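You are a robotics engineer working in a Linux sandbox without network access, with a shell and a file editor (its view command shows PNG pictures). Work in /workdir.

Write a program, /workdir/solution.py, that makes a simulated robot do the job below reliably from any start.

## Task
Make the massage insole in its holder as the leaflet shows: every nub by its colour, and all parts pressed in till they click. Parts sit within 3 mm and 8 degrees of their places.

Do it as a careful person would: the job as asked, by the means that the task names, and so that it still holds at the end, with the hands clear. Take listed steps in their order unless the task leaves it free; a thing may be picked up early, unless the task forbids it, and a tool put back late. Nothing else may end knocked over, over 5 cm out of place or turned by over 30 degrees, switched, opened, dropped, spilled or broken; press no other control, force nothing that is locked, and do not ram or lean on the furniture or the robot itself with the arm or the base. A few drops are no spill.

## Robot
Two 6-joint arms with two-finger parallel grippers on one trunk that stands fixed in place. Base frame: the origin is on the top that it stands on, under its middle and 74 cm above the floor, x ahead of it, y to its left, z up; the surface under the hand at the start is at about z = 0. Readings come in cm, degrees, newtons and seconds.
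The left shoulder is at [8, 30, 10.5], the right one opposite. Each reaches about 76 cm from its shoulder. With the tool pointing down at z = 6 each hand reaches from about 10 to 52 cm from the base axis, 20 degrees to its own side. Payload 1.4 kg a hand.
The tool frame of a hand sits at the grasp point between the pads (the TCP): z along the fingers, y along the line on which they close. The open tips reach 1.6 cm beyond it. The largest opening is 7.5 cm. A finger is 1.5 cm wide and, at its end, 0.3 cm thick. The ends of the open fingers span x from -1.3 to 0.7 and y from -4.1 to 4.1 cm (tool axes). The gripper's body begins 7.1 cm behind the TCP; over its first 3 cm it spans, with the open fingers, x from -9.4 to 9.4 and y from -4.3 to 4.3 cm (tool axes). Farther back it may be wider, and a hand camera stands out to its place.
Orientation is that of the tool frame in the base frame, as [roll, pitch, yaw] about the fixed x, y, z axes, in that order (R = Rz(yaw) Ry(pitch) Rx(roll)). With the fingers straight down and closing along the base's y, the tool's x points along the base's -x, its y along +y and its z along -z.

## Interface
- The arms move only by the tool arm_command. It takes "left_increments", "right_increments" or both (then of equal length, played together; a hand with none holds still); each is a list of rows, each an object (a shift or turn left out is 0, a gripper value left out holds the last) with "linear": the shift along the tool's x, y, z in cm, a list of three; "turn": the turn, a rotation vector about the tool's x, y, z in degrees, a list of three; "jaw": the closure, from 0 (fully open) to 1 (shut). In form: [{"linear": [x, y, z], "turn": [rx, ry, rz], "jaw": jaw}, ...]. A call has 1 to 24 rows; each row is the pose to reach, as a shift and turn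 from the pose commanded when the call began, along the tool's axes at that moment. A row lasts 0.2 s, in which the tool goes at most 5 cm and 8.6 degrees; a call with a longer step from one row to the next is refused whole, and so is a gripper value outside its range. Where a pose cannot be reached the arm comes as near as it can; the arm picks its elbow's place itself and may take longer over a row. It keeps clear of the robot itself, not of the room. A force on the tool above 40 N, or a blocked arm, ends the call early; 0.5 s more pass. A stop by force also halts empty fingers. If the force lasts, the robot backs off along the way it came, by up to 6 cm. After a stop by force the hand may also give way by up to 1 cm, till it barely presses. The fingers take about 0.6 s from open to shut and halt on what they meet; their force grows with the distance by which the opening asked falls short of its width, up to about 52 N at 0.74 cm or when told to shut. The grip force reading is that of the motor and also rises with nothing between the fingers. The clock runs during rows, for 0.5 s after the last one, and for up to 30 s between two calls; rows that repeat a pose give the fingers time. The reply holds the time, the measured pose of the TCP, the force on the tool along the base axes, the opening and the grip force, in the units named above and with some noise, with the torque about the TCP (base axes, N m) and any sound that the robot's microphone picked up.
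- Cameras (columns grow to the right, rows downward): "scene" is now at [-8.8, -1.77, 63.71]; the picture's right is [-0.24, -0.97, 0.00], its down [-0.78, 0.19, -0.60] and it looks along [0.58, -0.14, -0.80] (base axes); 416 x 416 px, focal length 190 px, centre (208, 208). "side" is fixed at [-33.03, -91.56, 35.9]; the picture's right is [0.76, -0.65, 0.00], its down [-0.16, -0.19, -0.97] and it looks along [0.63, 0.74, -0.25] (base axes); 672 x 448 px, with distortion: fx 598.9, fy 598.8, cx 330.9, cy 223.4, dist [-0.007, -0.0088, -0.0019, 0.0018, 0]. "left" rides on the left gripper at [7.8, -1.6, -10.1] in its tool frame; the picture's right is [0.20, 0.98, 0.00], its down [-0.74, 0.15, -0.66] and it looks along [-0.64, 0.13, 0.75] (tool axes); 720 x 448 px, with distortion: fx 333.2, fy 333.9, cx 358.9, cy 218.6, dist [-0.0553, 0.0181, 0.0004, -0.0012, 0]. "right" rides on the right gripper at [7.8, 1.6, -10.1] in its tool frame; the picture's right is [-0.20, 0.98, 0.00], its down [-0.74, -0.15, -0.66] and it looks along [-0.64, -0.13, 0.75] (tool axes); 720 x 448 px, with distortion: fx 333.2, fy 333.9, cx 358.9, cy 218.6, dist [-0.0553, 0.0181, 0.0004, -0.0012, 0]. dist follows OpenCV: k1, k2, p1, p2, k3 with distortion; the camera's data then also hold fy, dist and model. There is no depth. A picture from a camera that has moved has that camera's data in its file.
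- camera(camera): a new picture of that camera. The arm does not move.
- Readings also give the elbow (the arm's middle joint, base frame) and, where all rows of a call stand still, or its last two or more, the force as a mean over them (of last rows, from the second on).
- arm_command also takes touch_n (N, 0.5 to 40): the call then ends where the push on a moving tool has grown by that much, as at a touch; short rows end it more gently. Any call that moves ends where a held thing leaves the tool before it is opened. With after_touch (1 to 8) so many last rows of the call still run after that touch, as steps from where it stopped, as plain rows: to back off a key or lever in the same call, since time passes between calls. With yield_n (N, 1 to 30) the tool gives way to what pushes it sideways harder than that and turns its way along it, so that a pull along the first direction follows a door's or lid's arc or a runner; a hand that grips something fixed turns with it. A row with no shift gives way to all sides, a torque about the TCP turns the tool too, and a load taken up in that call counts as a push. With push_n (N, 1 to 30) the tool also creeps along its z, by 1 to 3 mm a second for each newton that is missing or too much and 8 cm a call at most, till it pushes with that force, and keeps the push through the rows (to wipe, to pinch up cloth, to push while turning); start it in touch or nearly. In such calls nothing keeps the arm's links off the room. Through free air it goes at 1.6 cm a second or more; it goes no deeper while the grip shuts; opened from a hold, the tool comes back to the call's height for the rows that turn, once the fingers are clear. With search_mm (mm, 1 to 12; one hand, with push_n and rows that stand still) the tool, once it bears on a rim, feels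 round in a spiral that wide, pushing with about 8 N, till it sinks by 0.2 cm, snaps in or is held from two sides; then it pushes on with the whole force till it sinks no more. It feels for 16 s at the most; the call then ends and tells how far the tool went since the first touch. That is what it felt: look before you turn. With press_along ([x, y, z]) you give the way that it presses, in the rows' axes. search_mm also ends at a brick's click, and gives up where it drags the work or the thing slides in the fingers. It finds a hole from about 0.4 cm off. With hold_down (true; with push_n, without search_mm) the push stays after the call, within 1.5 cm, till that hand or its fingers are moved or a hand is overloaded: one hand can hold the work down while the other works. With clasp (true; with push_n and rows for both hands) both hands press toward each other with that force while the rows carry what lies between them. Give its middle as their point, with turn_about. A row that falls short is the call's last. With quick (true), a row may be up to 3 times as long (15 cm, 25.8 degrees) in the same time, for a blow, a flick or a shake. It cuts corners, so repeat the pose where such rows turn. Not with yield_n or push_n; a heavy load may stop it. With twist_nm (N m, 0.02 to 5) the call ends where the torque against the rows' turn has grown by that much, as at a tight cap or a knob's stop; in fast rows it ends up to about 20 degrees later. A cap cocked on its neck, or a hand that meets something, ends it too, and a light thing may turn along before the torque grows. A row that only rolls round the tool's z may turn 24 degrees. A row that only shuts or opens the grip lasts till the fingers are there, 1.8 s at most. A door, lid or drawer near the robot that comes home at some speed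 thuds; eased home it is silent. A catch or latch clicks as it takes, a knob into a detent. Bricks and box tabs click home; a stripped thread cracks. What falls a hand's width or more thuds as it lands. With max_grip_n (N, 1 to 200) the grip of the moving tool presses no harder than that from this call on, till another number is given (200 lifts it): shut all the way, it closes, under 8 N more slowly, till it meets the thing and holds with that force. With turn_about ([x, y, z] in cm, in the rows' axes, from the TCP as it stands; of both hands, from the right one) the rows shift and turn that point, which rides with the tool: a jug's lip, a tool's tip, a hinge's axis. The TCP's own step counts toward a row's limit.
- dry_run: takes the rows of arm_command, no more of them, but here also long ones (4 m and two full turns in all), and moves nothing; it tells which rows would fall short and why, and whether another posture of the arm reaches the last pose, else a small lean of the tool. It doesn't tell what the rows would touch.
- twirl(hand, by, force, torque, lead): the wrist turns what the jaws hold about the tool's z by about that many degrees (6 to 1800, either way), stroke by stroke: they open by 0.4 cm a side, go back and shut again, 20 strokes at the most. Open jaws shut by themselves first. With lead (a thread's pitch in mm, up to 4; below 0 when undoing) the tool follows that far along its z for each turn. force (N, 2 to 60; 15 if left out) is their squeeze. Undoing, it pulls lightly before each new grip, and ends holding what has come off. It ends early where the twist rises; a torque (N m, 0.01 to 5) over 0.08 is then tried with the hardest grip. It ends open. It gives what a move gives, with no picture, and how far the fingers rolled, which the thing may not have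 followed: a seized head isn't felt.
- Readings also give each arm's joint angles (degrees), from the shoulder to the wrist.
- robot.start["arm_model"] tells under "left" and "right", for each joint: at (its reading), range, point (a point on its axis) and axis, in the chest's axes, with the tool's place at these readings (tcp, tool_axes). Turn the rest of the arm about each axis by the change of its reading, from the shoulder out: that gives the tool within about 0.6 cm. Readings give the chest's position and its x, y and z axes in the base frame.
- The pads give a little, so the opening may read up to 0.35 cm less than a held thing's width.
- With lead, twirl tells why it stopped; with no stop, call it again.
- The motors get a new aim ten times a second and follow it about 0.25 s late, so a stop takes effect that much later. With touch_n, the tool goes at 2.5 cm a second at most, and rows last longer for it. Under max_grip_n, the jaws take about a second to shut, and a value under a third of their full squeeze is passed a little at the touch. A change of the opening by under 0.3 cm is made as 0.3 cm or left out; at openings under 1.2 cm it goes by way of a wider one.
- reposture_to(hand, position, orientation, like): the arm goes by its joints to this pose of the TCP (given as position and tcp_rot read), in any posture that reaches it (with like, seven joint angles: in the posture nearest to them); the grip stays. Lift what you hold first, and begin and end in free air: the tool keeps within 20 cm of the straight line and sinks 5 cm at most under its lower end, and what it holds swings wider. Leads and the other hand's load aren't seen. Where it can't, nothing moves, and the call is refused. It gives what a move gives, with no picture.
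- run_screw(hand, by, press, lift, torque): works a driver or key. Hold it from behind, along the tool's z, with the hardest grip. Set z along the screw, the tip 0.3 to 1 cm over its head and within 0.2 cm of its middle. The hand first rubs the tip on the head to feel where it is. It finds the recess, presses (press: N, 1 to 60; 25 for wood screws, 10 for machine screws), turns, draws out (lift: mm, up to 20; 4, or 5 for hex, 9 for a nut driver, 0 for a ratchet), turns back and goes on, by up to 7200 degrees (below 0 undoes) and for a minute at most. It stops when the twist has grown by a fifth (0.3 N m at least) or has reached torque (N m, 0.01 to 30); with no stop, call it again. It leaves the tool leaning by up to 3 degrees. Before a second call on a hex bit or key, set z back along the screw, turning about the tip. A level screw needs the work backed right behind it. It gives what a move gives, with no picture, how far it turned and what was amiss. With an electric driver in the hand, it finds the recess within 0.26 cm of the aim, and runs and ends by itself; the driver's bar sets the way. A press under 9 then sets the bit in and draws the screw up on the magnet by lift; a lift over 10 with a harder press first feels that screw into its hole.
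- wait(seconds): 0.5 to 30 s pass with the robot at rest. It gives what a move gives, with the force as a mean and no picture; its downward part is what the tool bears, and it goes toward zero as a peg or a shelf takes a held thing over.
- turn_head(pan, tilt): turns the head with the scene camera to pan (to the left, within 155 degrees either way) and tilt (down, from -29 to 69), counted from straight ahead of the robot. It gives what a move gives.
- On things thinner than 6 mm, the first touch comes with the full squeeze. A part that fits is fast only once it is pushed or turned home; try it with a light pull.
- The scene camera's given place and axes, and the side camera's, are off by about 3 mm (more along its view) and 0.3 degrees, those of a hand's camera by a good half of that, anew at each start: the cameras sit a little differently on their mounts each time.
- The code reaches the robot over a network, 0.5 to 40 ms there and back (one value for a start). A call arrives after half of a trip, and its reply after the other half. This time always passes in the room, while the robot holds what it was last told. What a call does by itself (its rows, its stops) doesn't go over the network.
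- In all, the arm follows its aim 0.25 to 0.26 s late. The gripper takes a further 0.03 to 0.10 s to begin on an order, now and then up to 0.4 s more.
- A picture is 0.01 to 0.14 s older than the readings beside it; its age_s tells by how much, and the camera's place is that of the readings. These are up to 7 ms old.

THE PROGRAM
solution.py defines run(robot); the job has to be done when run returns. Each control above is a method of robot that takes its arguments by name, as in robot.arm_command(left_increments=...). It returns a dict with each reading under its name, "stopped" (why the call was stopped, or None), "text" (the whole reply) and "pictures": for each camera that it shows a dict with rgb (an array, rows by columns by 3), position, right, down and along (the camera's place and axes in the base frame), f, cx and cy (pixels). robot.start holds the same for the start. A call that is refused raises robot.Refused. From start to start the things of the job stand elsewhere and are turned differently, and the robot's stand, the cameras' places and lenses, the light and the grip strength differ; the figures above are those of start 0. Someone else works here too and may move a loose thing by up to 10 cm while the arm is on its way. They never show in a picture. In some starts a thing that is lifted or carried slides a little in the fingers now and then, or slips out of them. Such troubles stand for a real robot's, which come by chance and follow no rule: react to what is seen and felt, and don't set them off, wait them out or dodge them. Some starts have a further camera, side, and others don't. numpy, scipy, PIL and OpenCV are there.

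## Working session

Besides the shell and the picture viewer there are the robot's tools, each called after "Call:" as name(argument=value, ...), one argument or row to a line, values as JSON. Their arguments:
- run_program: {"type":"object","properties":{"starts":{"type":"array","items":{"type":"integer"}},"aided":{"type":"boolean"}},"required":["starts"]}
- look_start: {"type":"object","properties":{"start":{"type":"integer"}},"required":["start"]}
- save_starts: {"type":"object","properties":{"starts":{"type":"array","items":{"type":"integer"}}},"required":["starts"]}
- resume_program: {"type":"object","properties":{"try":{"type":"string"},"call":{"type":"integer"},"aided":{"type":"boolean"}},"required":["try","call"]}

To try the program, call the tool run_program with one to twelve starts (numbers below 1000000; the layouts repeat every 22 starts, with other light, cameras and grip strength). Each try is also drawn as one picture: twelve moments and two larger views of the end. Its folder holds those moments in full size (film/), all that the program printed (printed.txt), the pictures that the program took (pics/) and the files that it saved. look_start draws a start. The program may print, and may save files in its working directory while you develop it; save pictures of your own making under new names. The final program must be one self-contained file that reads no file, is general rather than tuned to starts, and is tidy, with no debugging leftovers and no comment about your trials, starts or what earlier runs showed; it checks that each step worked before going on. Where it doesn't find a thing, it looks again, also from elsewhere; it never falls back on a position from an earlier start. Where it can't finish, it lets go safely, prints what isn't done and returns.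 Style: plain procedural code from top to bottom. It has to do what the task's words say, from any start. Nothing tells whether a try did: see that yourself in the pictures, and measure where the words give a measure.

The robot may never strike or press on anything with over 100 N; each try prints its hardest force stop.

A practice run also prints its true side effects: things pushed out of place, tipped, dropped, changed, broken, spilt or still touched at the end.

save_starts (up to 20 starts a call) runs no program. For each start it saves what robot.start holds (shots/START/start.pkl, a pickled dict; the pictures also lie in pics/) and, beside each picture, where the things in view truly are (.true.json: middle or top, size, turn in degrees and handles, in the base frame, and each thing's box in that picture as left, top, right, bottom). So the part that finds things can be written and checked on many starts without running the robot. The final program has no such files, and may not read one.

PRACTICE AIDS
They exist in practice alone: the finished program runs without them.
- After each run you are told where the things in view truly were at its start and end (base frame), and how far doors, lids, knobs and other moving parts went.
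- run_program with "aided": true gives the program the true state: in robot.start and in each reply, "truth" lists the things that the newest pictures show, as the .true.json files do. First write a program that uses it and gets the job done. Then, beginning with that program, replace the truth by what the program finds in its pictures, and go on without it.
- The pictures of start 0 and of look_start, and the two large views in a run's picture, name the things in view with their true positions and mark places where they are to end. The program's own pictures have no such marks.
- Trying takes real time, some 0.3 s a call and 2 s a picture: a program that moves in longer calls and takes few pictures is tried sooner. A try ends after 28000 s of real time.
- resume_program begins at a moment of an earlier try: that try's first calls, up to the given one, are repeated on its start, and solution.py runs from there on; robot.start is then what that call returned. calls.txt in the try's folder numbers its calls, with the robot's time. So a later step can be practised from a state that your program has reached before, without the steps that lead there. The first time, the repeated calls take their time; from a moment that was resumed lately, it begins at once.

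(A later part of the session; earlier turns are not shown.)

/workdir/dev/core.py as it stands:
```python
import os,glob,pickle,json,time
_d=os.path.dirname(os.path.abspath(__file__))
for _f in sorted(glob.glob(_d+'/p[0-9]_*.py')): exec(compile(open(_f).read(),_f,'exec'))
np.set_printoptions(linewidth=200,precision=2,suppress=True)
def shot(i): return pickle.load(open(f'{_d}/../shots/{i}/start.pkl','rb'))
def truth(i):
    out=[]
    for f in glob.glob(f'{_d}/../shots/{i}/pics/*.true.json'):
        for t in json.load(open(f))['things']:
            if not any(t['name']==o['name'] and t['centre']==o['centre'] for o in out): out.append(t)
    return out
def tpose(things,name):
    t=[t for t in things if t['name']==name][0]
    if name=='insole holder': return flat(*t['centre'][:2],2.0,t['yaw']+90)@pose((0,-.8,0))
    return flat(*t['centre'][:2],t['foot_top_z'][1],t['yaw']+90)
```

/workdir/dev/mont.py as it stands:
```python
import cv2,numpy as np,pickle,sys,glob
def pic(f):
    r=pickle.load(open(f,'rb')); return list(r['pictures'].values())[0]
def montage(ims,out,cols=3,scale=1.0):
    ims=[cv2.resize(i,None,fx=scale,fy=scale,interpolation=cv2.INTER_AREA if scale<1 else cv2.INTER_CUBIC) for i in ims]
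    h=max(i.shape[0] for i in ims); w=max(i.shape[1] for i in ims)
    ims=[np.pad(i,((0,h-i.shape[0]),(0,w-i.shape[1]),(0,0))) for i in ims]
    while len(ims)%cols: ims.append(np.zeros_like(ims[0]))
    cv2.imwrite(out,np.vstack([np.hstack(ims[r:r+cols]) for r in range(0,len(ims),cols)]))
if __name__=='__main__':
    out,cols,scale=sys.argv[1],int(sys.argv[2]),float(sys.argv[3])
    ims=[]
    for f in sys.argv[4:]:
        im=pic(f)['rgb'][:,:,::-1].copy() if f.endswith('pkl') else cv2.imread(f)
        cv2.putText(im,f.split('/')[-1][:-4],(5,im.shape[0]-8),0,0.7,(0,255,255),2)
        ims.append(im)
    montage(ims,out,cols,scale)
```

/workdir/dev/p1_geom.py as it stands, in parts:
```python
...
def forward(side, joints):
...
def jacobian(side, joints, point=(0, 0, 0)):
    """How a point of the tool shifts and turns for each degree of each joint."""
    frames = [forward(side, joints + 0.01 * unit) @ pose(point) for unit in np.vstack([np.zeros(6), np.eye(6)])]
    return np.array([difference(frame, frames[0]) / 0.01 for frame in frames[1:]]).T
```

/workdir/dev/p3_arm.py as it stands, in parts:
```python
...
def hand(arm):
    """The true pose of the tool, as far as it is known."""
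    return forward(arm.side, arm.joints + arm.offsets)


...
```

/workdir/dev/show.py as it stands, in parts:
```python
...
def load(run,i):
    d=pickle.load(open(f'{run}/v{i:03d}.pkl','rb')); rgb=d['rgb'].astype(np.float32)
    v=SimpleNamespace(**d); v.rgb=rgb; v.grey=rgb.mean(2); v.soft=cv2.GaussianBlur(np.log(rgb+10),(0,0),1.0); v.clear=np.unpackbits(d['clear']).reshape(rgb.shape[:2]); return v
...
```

```bash
cd /workdir; grep -v "^  learn\|^LOOK" runs/013_start3/log.txt | sed -e 's/slack \[[^]]*\]//' -e 's/sd \[.*//' -e 's/moved.*//' | cut -c1-190 | sed -n 18,135p
```

```text
  fit 4 bright n 184 share 0.94 at [31.81 26.39  2.47] yaw -0.8 slant 0.3 
held [-4.54  0.37  0.89] wanted [-4.51  0.34  0.96]
  send t=16.2 left 4 1.0 {'max_grip_n': 20} at [27.25 26.95  3.25]  F [-2.4, -0.5, 0.7] gap 5.08 15.6  
  send t=17.5 left 4 None  at [27.13 26.99  6.61]  F [0.3, 0.2, -2.3] gap 4.96 16.0  
  send t=19.3 left 6 None  at [26.05 13.27  7.13]  F [-1.7, 1.9, -2.2] gap 4.96 16.4  
  fit 5 bright n 117 share 0.91 at [-4.58  0.38  0.77] yaw 170.6 slant 178.9 
  fit 5 line n 67 share 1.00 at [30.63  5.02  2.05] yaw 0.4 slant 0.7 
  send t=20.8 left 4 None  at [25.89  5.32  7.55]  F [-3.2, 3.4, -1.4] gap 4.96 16.1  
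  send t=21.6 left 1 None  at [25.99  5.33  5.37]  F [1.1, -1.3, 0.8] gap 4.96 16.1  
  fit 6 bright n 118 share 0.90 at [-4.48  0.36  0.68] yaw 170.5 slant 178.1 
  fit 6 line n 0 share 0.00 at [30.61  5.02  2.03] yaw 0.3 slant 0.6 
  fit 6 line n 0 share 0.00 at [34.61  3.42  2.  ] yaw -7.7 slant 0.0 
  fit 6 line n 7 share 0.23 at [42.75 -9.53  1.68] yaw -37.9 slant 1.0 
bed miss [ 0.13  0.02 -1.88  0.56 -0.99 -0.29]
  send t=23.8 left 6 None  at [25.97  5.27  3.79]  F [2.5, 0.0, 6.7] gap 4.96 15.9  
  send t=25.1 left 1 0.0  at [25.99  5.64  3.91]  F [1.2, 0.7, 1.5] gap 7.44 0.1  
  send t=26.5 left 4 None  at [25.94  5.7   7.62]  F [0.0, 1.5, -2.2] gap 7.47 0.0  
  send t=27.4 left 2 None  at [25.98  5.74 10.79]  F [0.6, 0.3, -2.5] gap 7.47 0.0  
  send t=30.2 left 11 None  at [39.61 29.44 14.56]  F [-3.9, -0.5, -2.5] gap 7.47 0.0  
  send t=32.4 right 8 None  at [ 23.8  -20.91  16.2 ]  F [2.3, -0.3, 2.0] gap 7.5 0.1  
  fit 7 any n 301 share 0.92 at [ 26.78 -20.81   1.44] yaw -3.4 slant 4.1 
{(-6, 6): 'blue', (0, 6): 'black', (6, 6): 'black', (-6, 0): 'yellow', (0, 0): 'yellow', (6, 0): 'black', (-6, -6): 'black', (0, -6): 'blue', (6, -6): 'blue', (12, 6): 'yellow'}
INSTALL black nub
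plan black nub right score 14.0 tilt 0 turns 45 60
  send t=36.5 right 9 None  at [26.14  0.07 16.33]  F [-1.2, -3.6, -1.9] gap 7.5 0.1  
  fit 9 bright n 277 share 1.00 at [32.46  4.47  3.13] yaw -2.2 slant 0.7 
plan black nub right score 14.1 tilt 0 turns 45 60
  send t=39.9 right 7 None  at [ 29.66 -13.79   7.82]  F [2.1, 1.4, 0.7] gap 7.5 0.0  
  send t=41.1 right 1 0.65  at [ 29.61 -13.67   6.02]  F [0.0, 0.5, 1.4] gap 2.6 0.1  
  fit 10 any n 188 share 0.96 at [ 29.54 -19.6    1.82] yaw -1.1 slant 0.5 
  send t=43.1 right 5 None  at [ 29.75 -13.42   3.59]  F [0.0, -0.1, 1.7] gap 2.6 0.1  
  fit 11 any n 176 share 0.92 at [ 29.61 -19.44   1.75] yaw -1.0 slant 0.3 
held [0.03 0.   1.84] wanted [ 0.1  -0.    1.76]
  send t=45.2 right 4 1.0 {'max_grip_n': 35} at [ 29.85 -13.47   3.53]  F [0.3, 1.0, 1.4] gap 1.12 29.1  
  send t=46.5 right 4 None  at [ 29.75 -13.39   7.02]  F [-0.7, -0.2, -1.8] gap 1.12 35.7  
  send t=48.7 right 8 None  at [26.57  6.18  7.07]  F [-1.1, -4.1, -1.5] gap 1.12 31.5  
  fit 12 any n 19 share 1.00 at [ 0.01 -0.02  1.8 ] yaw -135.0 slant 180.0 
  fit 12 bright n 269 share 1.00 at [32.62  5.05  2.89] yaw -0.2 slant 0.5 
miss [-0.41 -0.47 -1.85  0.  ] off 0.35 step [ 0.    2.72  0.    0.71 -0.36  0.02] held [ 0.01 -0.02  1.8 ]
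  send t=50.3 right 4 None  at [26.22  5.91  6.09]  F [0.6, 1.3, 0.8] gap 1.12 30.8  
  fit 13 any n 18 share 1.00 at [ 0.01 -0.02  1.8 ] yaw -135.0 slant 180.0 
  fit 13 bright n 262 share 1.00 at [32.6   4.94  2.87] yaw -0.2 slant 0.3 
miss [-0.02 -0.23 -0.89 -0.  ] off 0.10 step [ 0.    1.31  0.    0.11  0.27 -0.01] held [ 0.01 -0.02  1.8 ]
  send t=51.9 right 4 None  at [26.13  5.66  5.97]  F [-1.4, -4.8, -1.1] gap 1.12 31.7  
  fit 14 any n 15 share 0.79 at [ 0.01 -0.02  1.8 ] yaw -135.0 slant 180.0 
  fit 14 bright n 257 share 1.00 at [32.57  4.87  2.83] yaw -0.3 slant 0.2 
miss [ 0.05 -0.01 -0.8  -0.  ] off 0.16 step [ 0.    1.14  0.   -0.33  0.15 -0.  ] held [ 0.01 -0.02  1.8 ]
  send t=53.5 right 4 None  at [26.27  5.89  5.91]  F [-2.2, -4.5, -1.6] gap 1.12 31.6  
  fit 15 any n 18 share 1.00 at [ 0.01 -0.02  1.8 ] yaw -135.0 slant 180.0 
  fit 15 bright n 262 share 1.00 at [32.56  4.83  2.82] yaw -0.2 slant 0.1 
miss [-0.11 -0.3  -0.75 -0.  ] off 0.18 step [ 0.    1.13  0.    0.37  0.17 -0.  ] held [ 0.01 -0.02  1.8 ]
  send t=55.1 right 4 None  at [26.26  5.72  5.95]  F [-0.3, -1.1, -0.3] gap 1.12 31.3  
  fit 16 any n 15 share 0.88 at [ 0.   -0.02  1.8 ] yaw -135.0 slant 180.0 
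  fit 16 bright n 258 share 1.00 at [32.57  4.83  2.82] yaw -0.3 slant 0.1 
miss [-0.1  -0.11 -0.77 -0.  ] off 0.03 step [ 0.    1.13  0.    0.01 -0.09  0.  ] held [ 0.   -0.02  1.8 ]
  send t=57.0 right 6 None  at [26.09  5.52  5.23]  F [-0.1, -1.7, 2.1] gap 1.12 31.4  
  fit 17 any n 18 share 1.00 at [ 0.02 -0.02  1.79] yaw -135.0 slant 180.0 
  fit 17 bright n 242 share 1.00 at [32.54  4.88  2.79] yaw -0.3 slant 0.2 
sunk [-0.08 -0.2   0.65]
  send t=58.0 right 1 None  at [26.21  5.82  6.34]  F [3.7, 4.3, 1.4] gap 1.12 31.3  
  fit 18 any n 19 share 1.00 at [ 0.01 -0.02  1.8 ] yaw -135.0 slant 180.0 
  fit 18 bright n 265 share 1.00 at [32.56  4.89  2.87] yaw -0.3 slant 0.3 
miss [-0.1  -0.19 -1.13 -0.  ] off 0.02 step [ 0.    1.66  0.    0.05  0.02 -0.  ] held [ 0.01 -0.02  1.8 ]
  send t=59.5 right 4 None  at [26.21  5.9   6.16]  F [-0.5, -1.3, 1.5] gap 1.12 31.6  
  fit 19 any n 18 share 1.00 at [ 0.01 -0.02  1.8 ] yaw -135.0 slant 180.0 
  fit 19 bright n 266 share 1.00 at [32.56  4.8   2.77] yaw -0.3 slant 0.0 
miss [-0.09 -0.37 -1.05 -0.  ] off 0.21 step [ 0.    1.56  0.    0.39  0.3  -0.01] held [ 0.01 -0.02  1.8 ]
  send t=61.1 right 4 None  at [26.08  5.51  5.78]  F [-0.1, -1.3, 0.5] gap 1.12 31.7  
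  fit 20 any n 17 share 0.94 at [0.02 0.   1.81] yaw -135.0 slant 180.0 
  fit 20 bright n 252 share 1.00 at [32.52  4.77  2.81] yaw -0.3 slant 0.2 
miss [ 0.04  0.06 -0.62 -0.  ] off 0.18 step [ 0.    0.88  0.   -0.4   0.02 -0.  ] held [0.02 0.   1.81]
  send t=62.7 right 4 None  at [26.07  5.6   5.52]  F [0.5, -1.3, -0.1] gap 1.12 31.3  
  fit 21 any n 16 share 0.89 at [ 0.02 -0.01  1.79] yaw -135.0 slant 180.0 
  fit 21 bright n 252 share 1.00 at [32.55  4.85  2.81] yaw -0.3 slant 0.1 
miss [ 0.06  0.03 -0.37 -0.  ] off 0.13 step [ 0.    0.52  0.   -0.27  0.11 -0.  ] held [ 0.02 -0.01  1.79]
  send t=64.2 right 4 None  at [26.21  5.62  5.5 ]  F [-3.0, -5.3, -1.9] gap 1.12 31.6  
  fit 22 any n 17 share 0.94 at [ 0.02 -0.01  1.8 ] yaw -135.0 slant 180.0 
  fit 22 bright n 253 share 1.00 at [32.57  4.77  2.78] yaw -0.3 slant 0.1 
miss [-0.06 -0.06 -0.38 -0.  ] off 0.02 step [ 0.    0.56  0.    0.01 -0.07  0.  ] held [ 0.02 -0.01  1.8 ]
  send t=66.4 right 6 None  at [26.1   5.61  4.82]  F [1.3, 0.9, 0.3] gap 1.12 31.2  
  fit 23 any n 18 share 1.00 at [ 0.02 -0.02  1.8 ] yaw -135.0 slant 180.0 
  fit 23 bright n 245 share 1.00 at [32.51  4.78  2.82] yaw -0.5 slant 0.1 
sunk [-0.01 -0.02  0.2 ]
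  send t=69.0 right 9 None  at [26.19  5.63  4.41]  F [-0.4, -0.8, 17.6] gap 1.12 31.7  heard: snap
  send t=70.1 right 3 None  at [26.23  5.6   4.58]  F [2.2, 3.4, 1.8] gap 1.12 31.6  
pressed 18 True [ 0.11 -0.03 -0.04]
  send t=71.5 right 1 0.76  at [26.22  5.62  4.56]  F [0.6, 1.3, 0.9] gap 1.83 0.1  
  send t=73.1 right 5 None  at [26.13  5.56  7.28]  F [-1.8, -3.5, -1.3] gap 1.83 0.1  
INSTALL heel cushion
plan heel cushion left score 13.7 tilt 0 turns -15 -15
  send t=75.4 right 2 None  at [26.15  5.49 10.85]  F [3.5, 7.1, 2.5] gap 1.83 0.1  
  send t=79.0 right 15 None  at [ 39.47 -29.56  14.33]  F [3.3, 1.5, -0.4] gap 1.83 0.0  
  send t=81.7 left 10 None  at [29.47  6.95 16.51]  F [-0.4, -0.7, -0.3] gap 7.47 0.0  
  fit 24 bright n 229 share 1.00 at [30.78  4.76  2.83] yaw 0.4 slant 0.9 
  send t=85.4 left 14 None  at [24.09 36.58 15.97]  F [2.2, -1.0, 0.5] gap 7.47 0.0  
  fit 25 any n 52 share 0.87 at [25.49 40.11  0.69] yaw -0.5 slant 4.7 
plan heel cushion left score 13.6 tilt 0 turns -15 -15
  send t=88.5 left 8 None  at [26.39 40.45  7.91]  F [0.9, -0.4, 2.5] gap 7.47 0.1  
  send t=89.8 left 1 0.2  at [26.45 40.37  4.78]  F [1.1, 0.7, 1.2] gap 5.98 0.0  
  fit 26 any n 41 share 0.68 at [26.25 39.8   1.13] yaw -0.1 slant 4.4 
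  fit 26 any n 57 share 0.95 at [25.69 39.81  1.95] yaw -1.3 slant 3.8 
plan heel cushion left score 13.6 tilt 0 turns -15 -15
  send t=91.9 left 2 0.2  at [25.86 39.87  5.82]  F [2.5, -0.1, 1.0] gap 5.98 0.1  
  fit 27 any n 54 share 0.90 at [25.74 39.94  2.  ] yaw -1.8 slant 3.2 
  send t=93.4 left 4 None  at [25.56 39.87  3.56]  F [-0.2, 0.2, 1.8] gap 5.98 0.0  
  fit 28 any n 59 share 0.98 at [25.57 39.82  1.9 ] yaw -2.3 slant 1.6 
held [0.05 0.01 1.66] wanted [0.1  0.   1.76]
  send t=95.6 left 4 1.0 {'max_grip_n': 35} at [25.44 39.86  3.46]  F [1.0, -0.3, 2.7] gap 3.72 34.9  
  send t=97.0 left 4 None  at [25.39 39.82  6.89]  F [-0.6, -0.2, -2.2] gap 3.72 35.1  
  send t=97.7 left 1 None  at [25.36 39.86  8.02]  F [0.2, 0.2, -1.9] gap 3.72 34.7  
  send t=101.3 left 15 None  at [21.6   5.29  7.94]  F [-1.7, 4.2, -2.0] gap 3.72 35.0  
  send t=102.0 left 1 None  at [21.67  5.39  6.6 ]  F [0.6, -1.3, 1.7] gap 3.75 38.9  
  fit 29 any n 41 share 1.00 at [-0.09  0.07  1.72] yaw 164.7 slant 176.3 
  fit 29 bright n 129 share 0.98 at [31.07  4.46  2.89] yaw -0.5 slant 0.8 
miss [-0.76  0.35 -1.44 -0.95] off 0.55 step [ 0.    3.16  0.    0.76 -1.33 -0.79] held [-0.09  0.07  1.72]
  send t=103.6 left 4 None  at [21.06  5.78  5.67]  F [-2.2, 1.9, 1.4] gap 3.84 39.0  
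  fit 30 any n 38 share 0.90 at [-0.04  0.03  1.66] yaw 163.5 slant 177.9 
  fit 30 bright n 100 share 0.96 at [31.07  4.47  2.84] yaw -1.3 slant 0.7 
```

```bash
cd /workdir; for r in 013_start3 013_start0; do awk '/INSTALL heel/{f=1} f' runs/$r/log.txt | grep "^miss\|^sunk\|^pressed\|^plan\|^held\|heard\|left 9\|left 6" | sed -e 's/slack \[[^]]*\]//' | cut -c1-170; echo; done; cd dev; python3 show.py 013_start3 3 1.5 180,40,540,300 29 32 34 36 38 40
```

```text
plan heel cushion left score 13.7 tilt 0 turns -15 -15
plan heel cushion left score 13.6 tilt 0 turns -15 -15
plan heel cushion left score 13.6 tilt 0 turns -15 -15
held [0.05 0.01 1.66] wanted [0.1  0.   1.76]
miss [-0.76  0.35 -1.44 -0.95] off 0.55 step [ 0.    3.16  0.    0.76 -1.33 -0.79] held [-0.09  0.07  1.72]
miss [ 0.05  0.07 -0.63 -0.67] off 0.16 step [ 0.    1.32  0.   -0.36  0.11 -0.69] held [-0.04  0.03  1.66]
miss [-0.04  0.04 -0.49  0.07] off 0.08 step [ 0.    1.05  0.   -0.16 -0.    0.07] held [-0.04  0.04  1.66]
  send t=107.4 left 6 None  at [21.08  5.98  5.03]  F [-0.7, -1.5, 5.8] gap 3.84 39.2  
sunk [-0.13  0.13  0.72]
miss [-0.2   0.22 -1.52  0.65] off 0.06 step [ 0.    3.27  0.   -0.06  0.07  0.65] held [0.03 0.04 1.54]
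miss [-0.12  0.13 -0.59 -0.82] off 0.02 step [ 0.    1.29  0.   -0.05 -0.2  -0.81] held [-0.04  0.03  1.66]
  send t=112.0 left 6 None  at [21.07  6.11  4.49]  F [-2.5, 2.0, 2.4] gap 3.84 39.1  
sunk [-0.02  0.02  0.25]
  send t=114.6 left 9 None  at [21.09  6.19  4.24]  F [-0.6, 1.0, 18.9] gap 3.84 39.3  
pressed 18 False [-0.07 -0.03  0.27]
  send t=118.1 left 9 None  at [21.01  6.24  4.14]  F [0.0, -0.5, 24.5] gap 3.84 39.3  
pressed 26 False [-0.12 -0.07  0.23]
  send t=121.6 left 9 None  at [20.86  6.38  3.76]  F [0.9, -1.5, 30.4] gap 3.84 39.0  
pressed 32 False [-0.08  0.    0.18]
miss [-0.36  0.37 -1.44  0.24] off 0.17 step [ 0.    3.12  0.    0.38 -0.11  0.26] held [0.03 0.04 1.54]
miss [-0.13  0.14 -0.57 -0.71] off 0.04 step [ 0.    1.24  0.    0.01 -0.18 -0.69] held [-0.04  0.03  1.66]
  send t=126.9 left 6 None  at [20.84  6.22  4.99]  F [-0.7, 2.0, 7.5] gap 3.84 39.3  
sunk [-0.17  0.17  0.73]
miss [-0.29  0.45 -1.32  0.15] off 0.22 step [0.   2.82 0.   0.48 0.21 0.13] held [0.01 0.04 1.57]
miss [-0.29  0.43 -0.83  0.04] off 0.29 step [0.   1.8  0.   0.64 0.13 0.03] held [-0.03  0.03  1.64]
miss [-0.05  0.17 -0.89  0.14] off 0.10 step [ 0.    1.9   0.   -0.13  0.24  0.12] held [0.02 0.04 1.57]
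  send t=132.8 left 6 None  at [21.03  6.27  4.49]  F [-2.2, 2.6, 2.2] gap 3.84 38.9  
sunk [-0.01  0.01  0.21]
  send t=135.3 left 9 None  at [21.11  6.31  4.22]  F [-0.6, -1.0, 17.1] gap 3.84 38.8  
pressed 18 False [0.01 0.01 0.22]
  send t=138.8 left 9 None  at [21.11  6.35  4.11]  F [-1.6, 0.4, 24.2] gap 3.84 39.4  
pressed 26 False [-0.03 -0.04  0.2 ]
  send t=142.3 left 9 None  at [20.98  6.53  3.73]  F [-0.4, -0.9, 29.3] gap 3.84 39.3  
pressed 32 False [0.03 0.02 0.17]

plan heel cushion left score 11.6 tilt 21 turns -90 -90
plan heel cushion left score 11.6 tilt 21 turns -90 -90
plan heel cushion left score 11.6 tilt 21 turns -90 -90
held [0.35 0.12 1.87] wanted [0.4  0.   1.86]
miss [-0.17  0.18 -1.71 -0.81] off 0.11 step [ 0.    1.96  0.    0.06 -0.48 -0.68] held [0.1  0.05 1.94]
miss [ 0.05 -0.22 -0.94  0.31] off 0.36 step [ 0.    1.18  0.   -0.81  0.03  0.33] held [0.29 0.02 1.67]
miss [-0.01  0.03 -0.6   0.54] off 0.06 step [ 0.    0.71  0.   -0.16  0.13  0.53] held [0.3  0.03 1.67]
  send t=103.8 left 6 None  at [ 20.95 -19.04   4.69]  F [0.5, -0.4, 2.0] gap 3.84 32.9  
sunk [-0.11  0.08  0.19]
  send t=106.4 left 9 None  at [ 20.88 -18.79   4.05]  F [0.0, -0.3, 18.9] gap 3.84 32.9  
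pressed 18 False [0.06 0.1  0.13]
  send t=109.9 left 9 None  at [ 20.76 -18.55   3.67]  F [-0.4, 2.0, 23.6] gap 3.84 33.4  
pressed 26 False [0.01 0.14 0.09]
  send t=113.4 left 9 None  at [ 20.96 -19.12   4.47]  F [0.2, -0.7, 6.1] gap 3.84 32.7 stopped in row 9 (left hand): the arm was blocked (hand on something outside); the
pressed 32 False [-0.06 -0.02  0.04]
miss [ 0.11 -0.    0.36 -0.91] off 0.11 step [ 0.   -0.43  0.    0.1   0.06 -0.99] held [ 0.35 -0.07  1.7 ]
miss [-0.02 -0.39 -0.29  0.28] off 0.44 step [ 0.    0.41  0.   -0.93 -0.33  0.41] held [0.32 0.01 1.62]
miss [ 0.06 -0.04  0.01 -1.14] off 0.07 step [ 0.   -0.01  0.   -0.06 -0.16 -1.16] held [0.29 0.01 1.67]
  send t=120.5 left 6 None  at [ 21.18 -19.02   4.69]  F [-0.1, 0.4, 1.5] gap 3.84 33.0  stops so far: 1
sunk [-0.11  0.01  0.26]
  send t=123.1 left 9 None  at [ 21.01 -18.86   3.93]  F [0.2, -2.2, 19.1] gap 3.84 33.4  stops so far: 1
pressed 18 False [-0.33 -0.06 -0.04]
  send t=126.6 left 9 None  at [ 20.76 -18.59   3.11]  F [-0.4, -1.6, 27.3] gap 3.84 33.0  stops so far: 1
pressed 26 False [-0.32 -0.02 -0.09]
  send t=129.9 left 9 None  at [ 20.98 -19.05   4.32]  F [0.3, 1.8, 10.6] gap 3.84 32.5 stopped in row 8 (left hand): the arm was blocked (hand on something outside); the
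pressed 32 False [-0.28 -0.04 -0.01]
miss [ 0.1  -0.15 -0.14 -0.76] off 0.20 step [ 0.    0.19  0.   -0.38 -0.05 -0.78] held [0.28 0.01 1.66]
miss [ 0.08 -0.11 -0.09  1.73] off 0.15 step [ 0.    0.12  0.   -0.4   0.55  1.66] held [0.3  0.02 1.63]
miss [ 0.01 -0.1  -0.02 -1.48] off 0.10 step [ 0.    0.04  0.   -0.14 -0.43 -1.42] held [0.32 0.02 1.61]
miss [ 0.09 -0.07  0.38  1.09] off 0.07 step [ 0.   -0.44  0.   -0.11  0.45  1.02] held [ 0.37 -0.07  1.64]
  send t=138.3 left 6 None  at [ 21.21 -19.06   4.56]  F [-0.5, 1.0, 2.1] gap 3.84 33.2  stops so far: 2
sunk [-0.09  0.09  0.18]
  send t=140.9 left 9 None  at [ 21.05 -18.91   4.05]  F [-2.1, 3.3, 17.1] gap 3.84 32.9  stops so far: 2
pressed 18 False [-0.34  0.04  0.12]
  send t=144.3 left 9 None  at [ 20.81 -18.73   3.33]  F [-0.1, -1.4, 27.8] gap 3.84 33.0  stops so far: 2
pressed 26 False [-0.37  0.03  0.09]
  send t=147.8 left 9 None  at [ 20.94 -19.11   4.46]  F [-2.2, 4.2, 4.7] gap 3.84 32.7 stopped in row 9 (left hand): the arm was blocked (hand on something outside); the
pressed 32 False [-0.31  0.03  0.11]
miss [ 0.11  0.01  0.31 -0.11] off 0.11 step [ 0.   -0.37  0.    0.08  0.27 -0.19] held [ 0.33 -0.06  1.69]
miss [ 0.1   0.13 -0.34 -0.75] off 0.14 step [ 0.    0.37  0.    0.13  0.19 -0.85] held [0.3  0.01 1.61]
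miss [ 0.17  0.57 -0.16  0.62] off 0.59 step [0.   0.09 0.   1.03 1.13 0.3 ] held [0.3  0.01 1.62]
miss [ 0.14  0.39 -0.13  0.74] off 0.41 step [0.   0.09 0.   0.66 0.91 0.5 ] held [0.28 0.01 1.64]
miss [ 0.16  0.27 -0.13 -0.61] off 0.31 step [ 0.    0.1   0.    0.47  0.53 -0.8 ] held [0.28 0.02 1.64]
miss [ 0.14  0.25 -0.13  0.69] off 0.28 step [0.   0.11 0.   0.37 0.77 0.49] held [0.28 0.02 1.63]
miss [ 0.16  0.05 -0.15  0.03] off 0.17 step [ 0.    0.16  0.   -0.05  0.5  -0.11] held [0.32 0.01 1.58]
  send t=160.8 left 6 None  at [ 21.02 -19.17   5.04]  F [1.0, -2.0, 4.7] gap 3.84 33.0  stops so far: 3
sunk [-0.11 -0.05  0.67]
```

View /workdir/tmp/a.png

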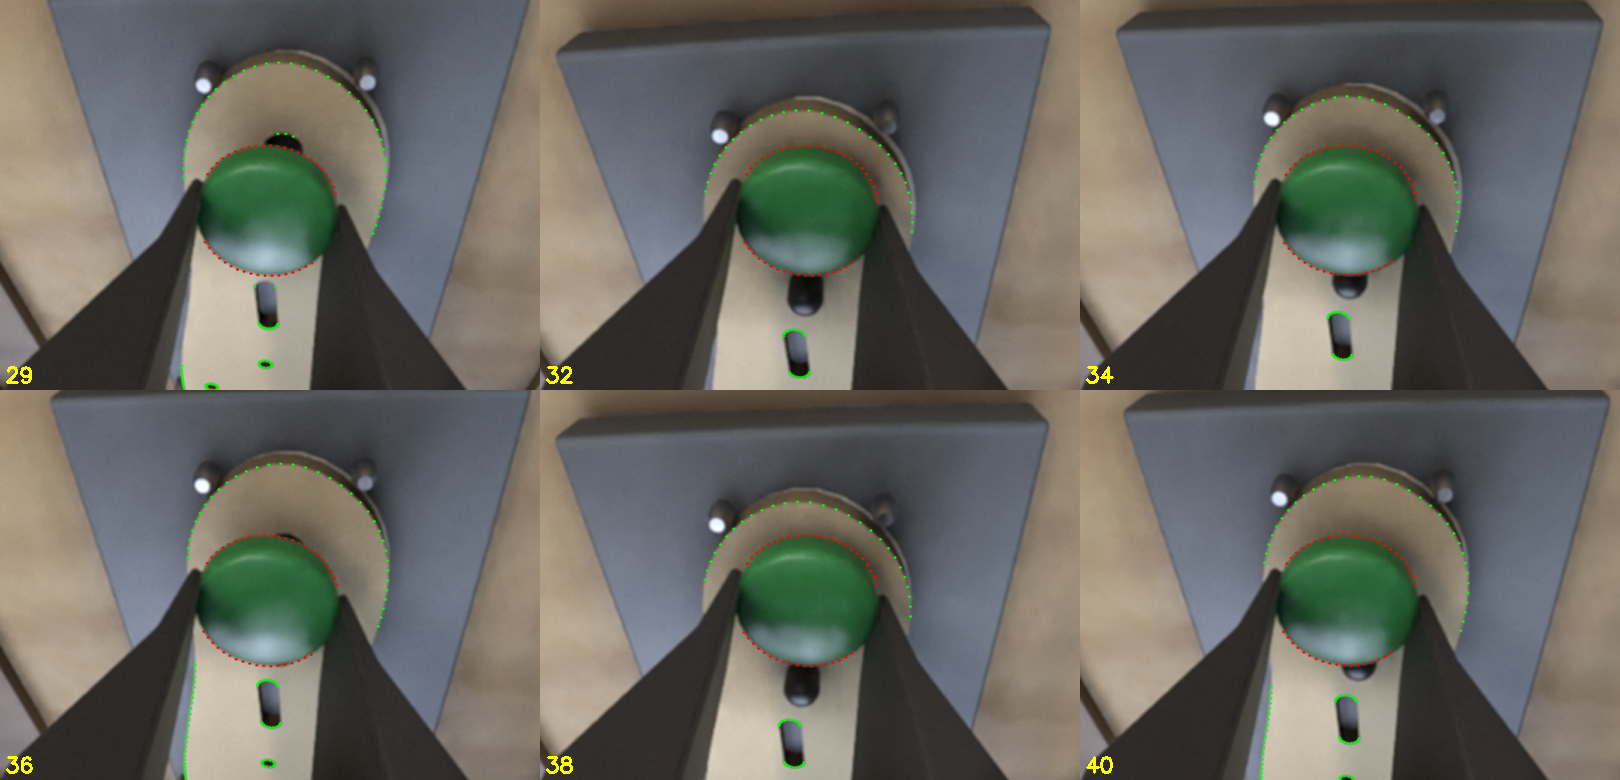

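```bash
cd /workdir; grep -n "11[1-4]\.[0-9] s" runs/013_start3/calls.txt; grep "stopped in" runs/013_start0/log.txt | head -1 | cut -c150-700; cat > solution.py <<'E'
import numpy as np
def run(robot):
    def show(tag, r):
        print(tag, r['left_position'], r['left_tcp_rot'], r['left_contact_force'], r['left_finger_gap'], [l for l in r['text'].split('\n') if not l.startswith(('left_', 'right_', 'chest', 'head', 'time', 'truth', 'left joints', 'right joints'))], [(t['centre'], t['tilt']) for t in r.get('truth', []) if 'heel' in t['name']])
    still = [{'linear': [0, 0, 0]}]
    show('start', robot.arm_command(left_increments=still))
    for f in (12, 20, 30, 30):
        show(f, robot.arm_command(left_increments=still * 10, push_n=f))
        r = robot.camera(camera='left'); print([(t['centre'], t['tilt'], t['foot_top_z']) for t in r.get('truth', []) if 'heel' in t['name']])
E
```

```text
97:97 112.0 s arm_command
98:98 112.1 s camera
99:99 114.6 s arm_command
m was blocked (hand on something outside); the commanded pose is now the measured one stops so far: 1 | stopped in row 9 (left hand): the arm was blocked (hand on something outside); the commanded pose is now the measured one
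```

Call:
resume_program(
  try="013_start3",
  call=98,
  aided=true,
)

```text
start 3: the program ran to its end; ended at 123 s after 9 calls; force stops 0; side effects: massage bed is still touched; massage heel is still touched; picture: runs/014_start3/film.png
truly, at the start (base frame, cm): insole holder middle [30.6, 5.7, 1.5], turned -91.0 degrees; moulded footbed middle [31.9, 25.9, 2.1], turned -92.0 degrees; heel cushion middle [25.3, 38.9, 1.9], turned -92.0 degrees; arch support middle [37.3, 38.5, 2.1], turned -92.0 degrees; black massage nub middle [27.7, -13.5, 2.1], turned -91.0 degrees; yellow massage nub middle [39.7, -13.7, 2.1], turned -91.0 degrees; blue massage nub middle [21.7, -13.4, 2.1], turned -91.0 degrees; black massage nub middle [33.5, -19.6, 2.1], turned -91.0 degrees; yellow massage nub middle [27.5, -19.5, 2.1], turned -91.0 degrees; yellow massage nub middle [21.5, -19.4, 2.1], turned -91.0 degrees; blue massage nub middle [33.4, -25.6, 2.1], turned -91.0 degrees; blue massage nub middle [27.4, -25.5, 2.1], turned -91.0 degrees; black massage nub middle [21.4, -25.4, 2.1], turned -91.0 degrees; black massage nub middle [33.7, -13.6, 2.1], turned -91.0 degrees; footbed board middle [32.1, 31.7, 0.9], turned -92.0 degrees; nub board middle [30.5, -21.1, 0.9], turned -91.0 degrees
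truly, at the end (base frame, cm): insole holder middle [30.6, 5.7, 1.5], turned -91.0 degrees; moulded footbed middle [30.6, 4.8, 2.3], turned -91.0 degrees; heel cushion middle [20.7, 5.9, 2.9], turned -90.0 degrees; arch support middle [37.2, 38.5, 2.1], turned -92.0 degrees; black massage nub middle [24.3, 5.6, 3.0], turned -75.0 degrees; yellow massage nub middle [39.7, -13.8, 2.1], turned -91.0 degrees; blue massage nub middle [21.7, -13.4, 2.1], turned -91.0 degrees; black massage nub middle [33.5, -19.6, 2.1], turned -91.0 degrees; yellow massage nub middle [27.5, -19.5, 2.1], turned -91.0 degrees; yellow massage nub middle [21.5, -19.4, 2.1], turned -91.0 degrees; blue massage nub middle [33.4, -25.6, 2.1], turned -91.0 degrees; blue massage nub middle [27.4, -25.5, 2.1], turned -91.0 degrees; black massage nub middle [21.4, -25.4, 2.1], turned -91.0 degrees; black massage nub middle [33.7, -13.6, 2.1], turned -91.0 degrees; nub board middle [30.5, -21.1, 0.9], turned -91.0 degrees; footbed board middle [32.0, 31.7, 0.9], turned -92.0 degrees
start [20.43, 5.54, 4.77] [-174.0, 0.7, 166.4] [-1.9, 1.4, 2.2] 3.84 [] [([20.7, 5.9, 3.1], 1)]
12 [20.37, 5.51, 4.65] [-174.0, 0.7, 166.4] [1.3, -0.1, 12.9] 3.84 [] [([20.7, 5.9, 3.0], 1)]
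[([20.7, 5.9, 3.0], 1, [2.1, 3.9])]
20 [20.31, 5.46, 4.54] [-173.9, 0.7, 166.3] [0.3, 0.2, 20.0] 3.84 [] [([20.7, 5.9, 3.0], 1)]
[([20.7, 5.9, 3.0], 1, [2.1, 3.8])]
30 [20.15, 5.6, 4.18] [-174.0, 0.4, 166.4] [1.6, 1.9, 28.5] 3.84 [] [([20.7, 5.9, 2.9], 0)]
[([20.7, 5.9, 2.9], 0, [2.1, 3.8])]
30 [20.11, 5.61, 4.08] [-174.0, 0.2, 166.4] [1.5, 1.2, 31.5] 3.84 [] [([20.7, 5.9, 2.9], 0)]
[([20.7, 5.9, 2.9], 0, [2.1, 3.8])]
```

```bash
cd /workdir; cat > solution.py <<'E'
import numpy as np
def run(robot):
    def show(tag, r):
        print(tag, r['left_position'], r['left_tcp_rot'], r['left_contact_force'], r['left_finger_gap'], [l for l in r['text'].split('\n') if not l.startswith(('left_', 'right_', 'chest', 'head', 'time', 'truth', 'left joints', 'right joints'))], [(t['centre'], t['tilt']) for t in r.get('truth', []) if 'heel' in t['name']])
    still = [{'linear': [0, 0, 0]}]
    show('open', robot.arm_command(left_increments=[{'jaw': 0.3}]))
    show('up', robot.arm_command(left_increments=[{'linear': [0, 0, -1]}, {'linear': [0, 0, -2.2]}]))
    show('shut', robot.arm_command(left_increments=[{'jaw': 1}]))
    for f in (8, 14, 20, 30):
        show(f, robot.arm_command(left_increments=still * 12, push_n=f))
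        r = robot.camera(camera='left')
    show('up', robot.arm_command(left_increments=[{'linear': [0, 0, -3]}, {'linear': [0, 0, -6]}]))
E
```

```text
(no output)
```

Call:
resume_program(
  try="013_start3",
  call=98,
  aided=true,
)

```text
start 3: the program ran to its end; ended at 129 s after 12 calls; force stops 0; side effects: none; picture: runs/015_start3/film.png
truly, at the start (base frame, cm): insole holder middle [30.6, 5.7, 1.5], turned -91.0 degrees; moulded footbed middle [31.9, 25.9, 2.1], turned -92.0 degrees; heel cushion middle [25.3, 38.9, 1.9], turned -92.0 degrees; arch support middle [37.3, 38.5, 2.1], turned -92.0 degrees; black massage nub middle [27.7, -13.5, 2.1], turned -91.0 degrees; yellow massage nub middle [39.7, -13.7, 2.1], turned -91.0 degrees; blue massage nub middle [21.7, -13.4, 2.1], turned -91.0 degrees; black massage nub middle [33.5, -19.6, 2.1], turned -91.0 degrees; yellow massage nub middle [27.5, -19.5, 2.1], turned -91.0 degrees; yellow massage nub middle [21.5, -19.4, 2.1], turned -91.0 degrees; blue massage nub middle [33.4, -25.6, 2.1], turned -91.0 degrees; blue massage nub middle [27.4, -25.5, 2.1], turned -91.0 degrees; black massage nub middle [21.4, -25.4, 2.1], turned -91.0 degrees; black massage nub middle [33.7, -13.6, 2.1], turned -91.0 degrees; footbed board middle [32.1, 31.7, 0.9], turned -92.0 degrees; nub board middle [30.5, -21.1, 0.9], turned -91.0 degrees
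truly, at the end (base frame, cm): insole holder middle [30.6, 5.7, 1.5], turned -91.0 degrees; moulded footbed middle [30.6, 4.9, 2.4], turned -91.0 degrees; heel cushion middle [20.8, 6.1, 2.9], turned -91.0 degrees; arch support middle [37.2, 38.5, 2.1], turned -92.0 degrees; black massage nub middle [24.3, 5.8, 3.1], turned -76.0 degrees; yellow massage nub middle [39.7, -13.8, 2.1], turned -91.0 degrees; blue massage nub middle [21.7, -13.4, 2.1], turned -91.0 degrees; black massage nub middle [33.5, -19.6, 2.1], turned -91.0 degrees; yellow massage nub middle [27.5, -19.5, 2.1], turned -91.0 degrees; yellow massage nub middle [21.5, -19.4, 2.1], turned -91.0 degrees; blue massage nub middle [33.4, -25.6, 2.1], turned -91.0 degrees; blue massage nub middle [27.4, -25.5, 2.1], turned -91.0 degrees; black massage nub middle [21.4, -25.4, 2.1], turned -91.0 degrees; black massage nub middle [33.7, -13.6, 2.1], turned -91.0 degrees; nub board middle [30.5, -21.1, 0.9], turned -91.0 degrees; footbed board middle [32.0, 31.7, 0.9], turned -92.0 degrees
open [20.44, 5.46, 4.81] [-173.8, 0.6, 166.5] [-1.8, 1.3, 2.5] 5.24 [] [([20.8, 6.2, 3.0], 0)]
up [20.03, 6.07, 6.0] [-175.3, -1.3, 166.6] [-0.4, -0.6, -2.2] 5.24 [] [([20.8, 6.2, 3.1], 0)]
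shut [20.18, 6.14, 6.07] [-175.6, -1.0, 166.7] [0.0, -0.4, -1.5] 0.0 [] [([20.8, 6.2, 3.1], 0)]
8 [20.37, 5.77, 5.74] [-174.9, -0.2, 166.7] [2.6, -1.2, 8.0] 0.0 [] [([20.8, 6.1, 3.0], 0)]
14 [20.27, 5.73, 5.64] [-174.5, 0.1, 166.6] [2.8, -0.8, 15.5] 0.0 [] [([20.8, 6.1, 3.0], 1)]
20 [20.27, 5.69, 5.54] [-174.2, 0.5, 166.6] [2.5, 1.1, 20.5] 0.0 ['heard: snap'] [([20.8, 6.1, 2.9], 0)]
30 [20.1, 5.84, 5.1] [-174.1, 0.0, 166.6] [2.3, 4.0, 29.0] 0.0 [] [([20.8, 6.1, 2.9], 0)]
up [20.16, 6.13, 6.86] [-174.8, -0.9, 166.7] [-1.0, 1.5, -1.7] 0.0 [] [([20.8, 6.1, 2.9], 0)]
```

```bash
cd /workdir; awk '/t=109.9/{f=1} f' runs/013_start0/log.txt | grep -v "^LOOK" | sed -e 's/sd \[.*//' -e 's/moved.*//' | cut -c1-170 | head -24
```

```text
  send t=109.9 left 9 None  at [ 20.76 -18.55   3.67] slack [-0.1   8.95  5.29  6.99  1.56 -0.06] F [-0.4, 2.0, 23.6] gap 3.84 33.4  
  send t=111.0 left 3 None  at [ 21.05 -18.97   4.57] slack [ 0.18  0.66  0.6   0.39 -0.01 -0.16] F [0.9, -2.0, 4.0] gap 3.84 32.7  
pressed 26 False [0.01 0.14 0.09]
  send t=113.4 left 9 None  at [ 20.96 -19.12   4.47] slack [0. 0. 0. 0. 0. 0.] F [0.2, -0.7, 6.1] gap 3.84 32.7 stopped in row 9 (left hand): the arm was blocked (hand o
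  send t=114.5 left 3 None  at [ 20.96 -19.13   4.52] slack [-0.   -0.03  0.17 -0.14 -0.   -0.  ] F [0.9, 0.2, 4.5] gap 3.84 32.6  stops so far: 1
pressed 32 False [-0.06 -0.02  0.04]
  send t=115.4 left 1 None  at [ 21.18 -18.96   5.2 ] slack [-0.23 -0.76 -1.38  0.46 -0.75  0.93] F [-2.9, 9.2, -2.5] gap 3.84 33.0  stops so far: 1
  fit 26 any n 35 share 0.78 at [ 0.35 -0.07  1.7 ] yaw 89.8 slant 161.6 
  fit 26 bright n 190 share 0.98 at [ 31.1  -19.9    3.07] yaw 2.1 slant 1.8 
  learn left [ 0.02  1.84 -1.06  2.59  2.39 -3.37] left over z 0.19 slant 1.32
miss [ 0.11 -0.    0.36 -0.91] off 0.11 step [ 0.   -0.43  0.    0.1   0.06 -0.99] held [ 0.35 -0.07  1.7 ]
  send t=117.0 left 4 None  at [ 21.37 -18.67   5.17] slack [-0.18 -1.08 -0.82 -0.57  0.28  0.64] F [-1.8, 5.0, -1.9] gap 3.84 32.9  stops so far: 1
  fit 27 any n 44 share 1.00 at [0.32 0.01 1.62] yaw 89.6 slant 157.8 
  fit 27 bright n 193 share 0.99 at [ 31.26 -19.71   2.77] yaw 3.3 slant 0.5 
  learn left [ 0.01  1.8  -1.03  2.59  2.2  -3.55] left over z -0.02 slant 0.36
miss [-0.02 -0.39 -0.29  0.28] off 0.44 step [ 0.    0.41  0.   -0.93 -0.33  0.41] held [0.32 0.01 1.62]
  send t=118.6 left 4 None  at [ 21.26 -18.97   4.94] slack [-0.21 -0.29 -1.18  0.33  0.3   0.4 ] F [1.1, -3.4, 0.5] gap 3.84 32.9  stops so far: 1
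  fit 28 any n 43 share 1.00 at [0.29 0.01 1.67] yaw 88.5 slant 158.1 
  fit 28 bright n 192 share 0.99 at [ 31.2  -19.77   2.79] yaw 3.1 slant 0.4 
  learn left [ 0.01  1.77 -1.01  2.6   2.09 -3.61] left over z -0.01 slant 0.26
miss [ 0.06 -0.04  0.01 -1.14] off 0.07 step [ 0.   -0.01  0.   -0.06 -0.16 -1.16] held [0.29 0.01 1.67]
  send t=120.5 left 6 None  at [ 21.18 -19.02   4.69] slack [-0.26  0.29 -1.03  0.35  0.38  0.47] F [-0.1, 0.4, 1.5] gap 3.84 33.0  stops so far: 1
  fit 29 any n 31 share 0.69 at [ 0.34 -0.09  1.74] yaw 89.9 slant 162.6 
  fit 29 bright n 191 share 0.99 at [ 31.1  -19.82   2.72] yaw 2.8 slant 0.2 
```

```bash
cd /workdir/dev; python3 - <<'E'
from show import *
run='/workdir/runs/013_start0'
for i,sl in ((25,0),(26,[-0.23,-0.76,-1.38,0.46,-0.75,0.93]),(27,[-0.18,-1.08,-0.82,-0.57,0.28,0.64])):
    v=load(run,i); print(v.joints, v.hand[:3,3], forward(1,v.joints+v.offsets+sl)[:3,3]); 
print(jacobian(1,v.joints))
E
grep -B3 -A3 "t=98\.\|t=99\.\|t=100\.\|t=101\.\|t=102\." /workdir/runs/013_start0/log.txt | grep send | cut -c1-150
```

```text
[ 71.8   45.21  57.89  52.25  80.67 -10.48] [ 20.95 -19.04   4.69] [ 20.95 -19.04   4.69]
[ 71.86  48.37  50.64  58.46  81.8  -10.12] [ 21.18 -18.96   5.2 ] [ 21.22 -19.34   6.54]
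[ 71.81  48.49  50.08  59.58  81.81 -11.14] [ 21.37 -18.67   5.17] [ 21.75 -19.2    6.56]
[[-0.87 -0.02 -0.12 -0.13  0.28 -0.08]
 [-0.26  0.07  0.36  0.39  0.08 -0.01]
 [ 0.   -0.87 -0.52 -0.09 -0.02  0.  ]
 [-0.    0.95  0.95  0.95  0.29  0.02]
 [-0.    0.31  0.31  0.31 -0.88  0.39]
 [-1.    0.    0.    0.    0.37  0.92]]
  send t=92.7 left 4 1.0 {'max_grip_n': 35} at [23.96 21.27  3.62] slack [-0.07  0.04  0.47 -0.28  0.14 -0.26] F [1.7, 0.6, 1.8] gap 3.72 29.9  
  send t=94.1 left 4 None  at [23.89 21.34  7.11] slack [ 0.08 -0.56 -0.57  0.19  0.18 -0.09] F [-0.1, 0.4, -2.5] gap 3.71 29.9  
  send t=98.3 left 18 None  at [ 21.16 -19.09   7.24] slack [ 0.12  0.78 -0.69  0.36  0.15  0.24] F [-2.6, 8.9, -2.6] gap 3.71 30.2  
  send t=100.3 left 4 None  at [ 20.93 -18.94   6.12] slack [ 0.11  0.59 -0.15 -0.19  0.47  0.41] F [-1.8, 4.4, -0.7] gap 3.84 32.5  
  send t=101.9 left 4 None  at [ 20.99 -19.1    5.69] slack [ 0.16  0.61 -0.31  0.22  0.53  0.3 ] F [-1.3, 5.0, -1.7] gap 3.84 33.2  
```

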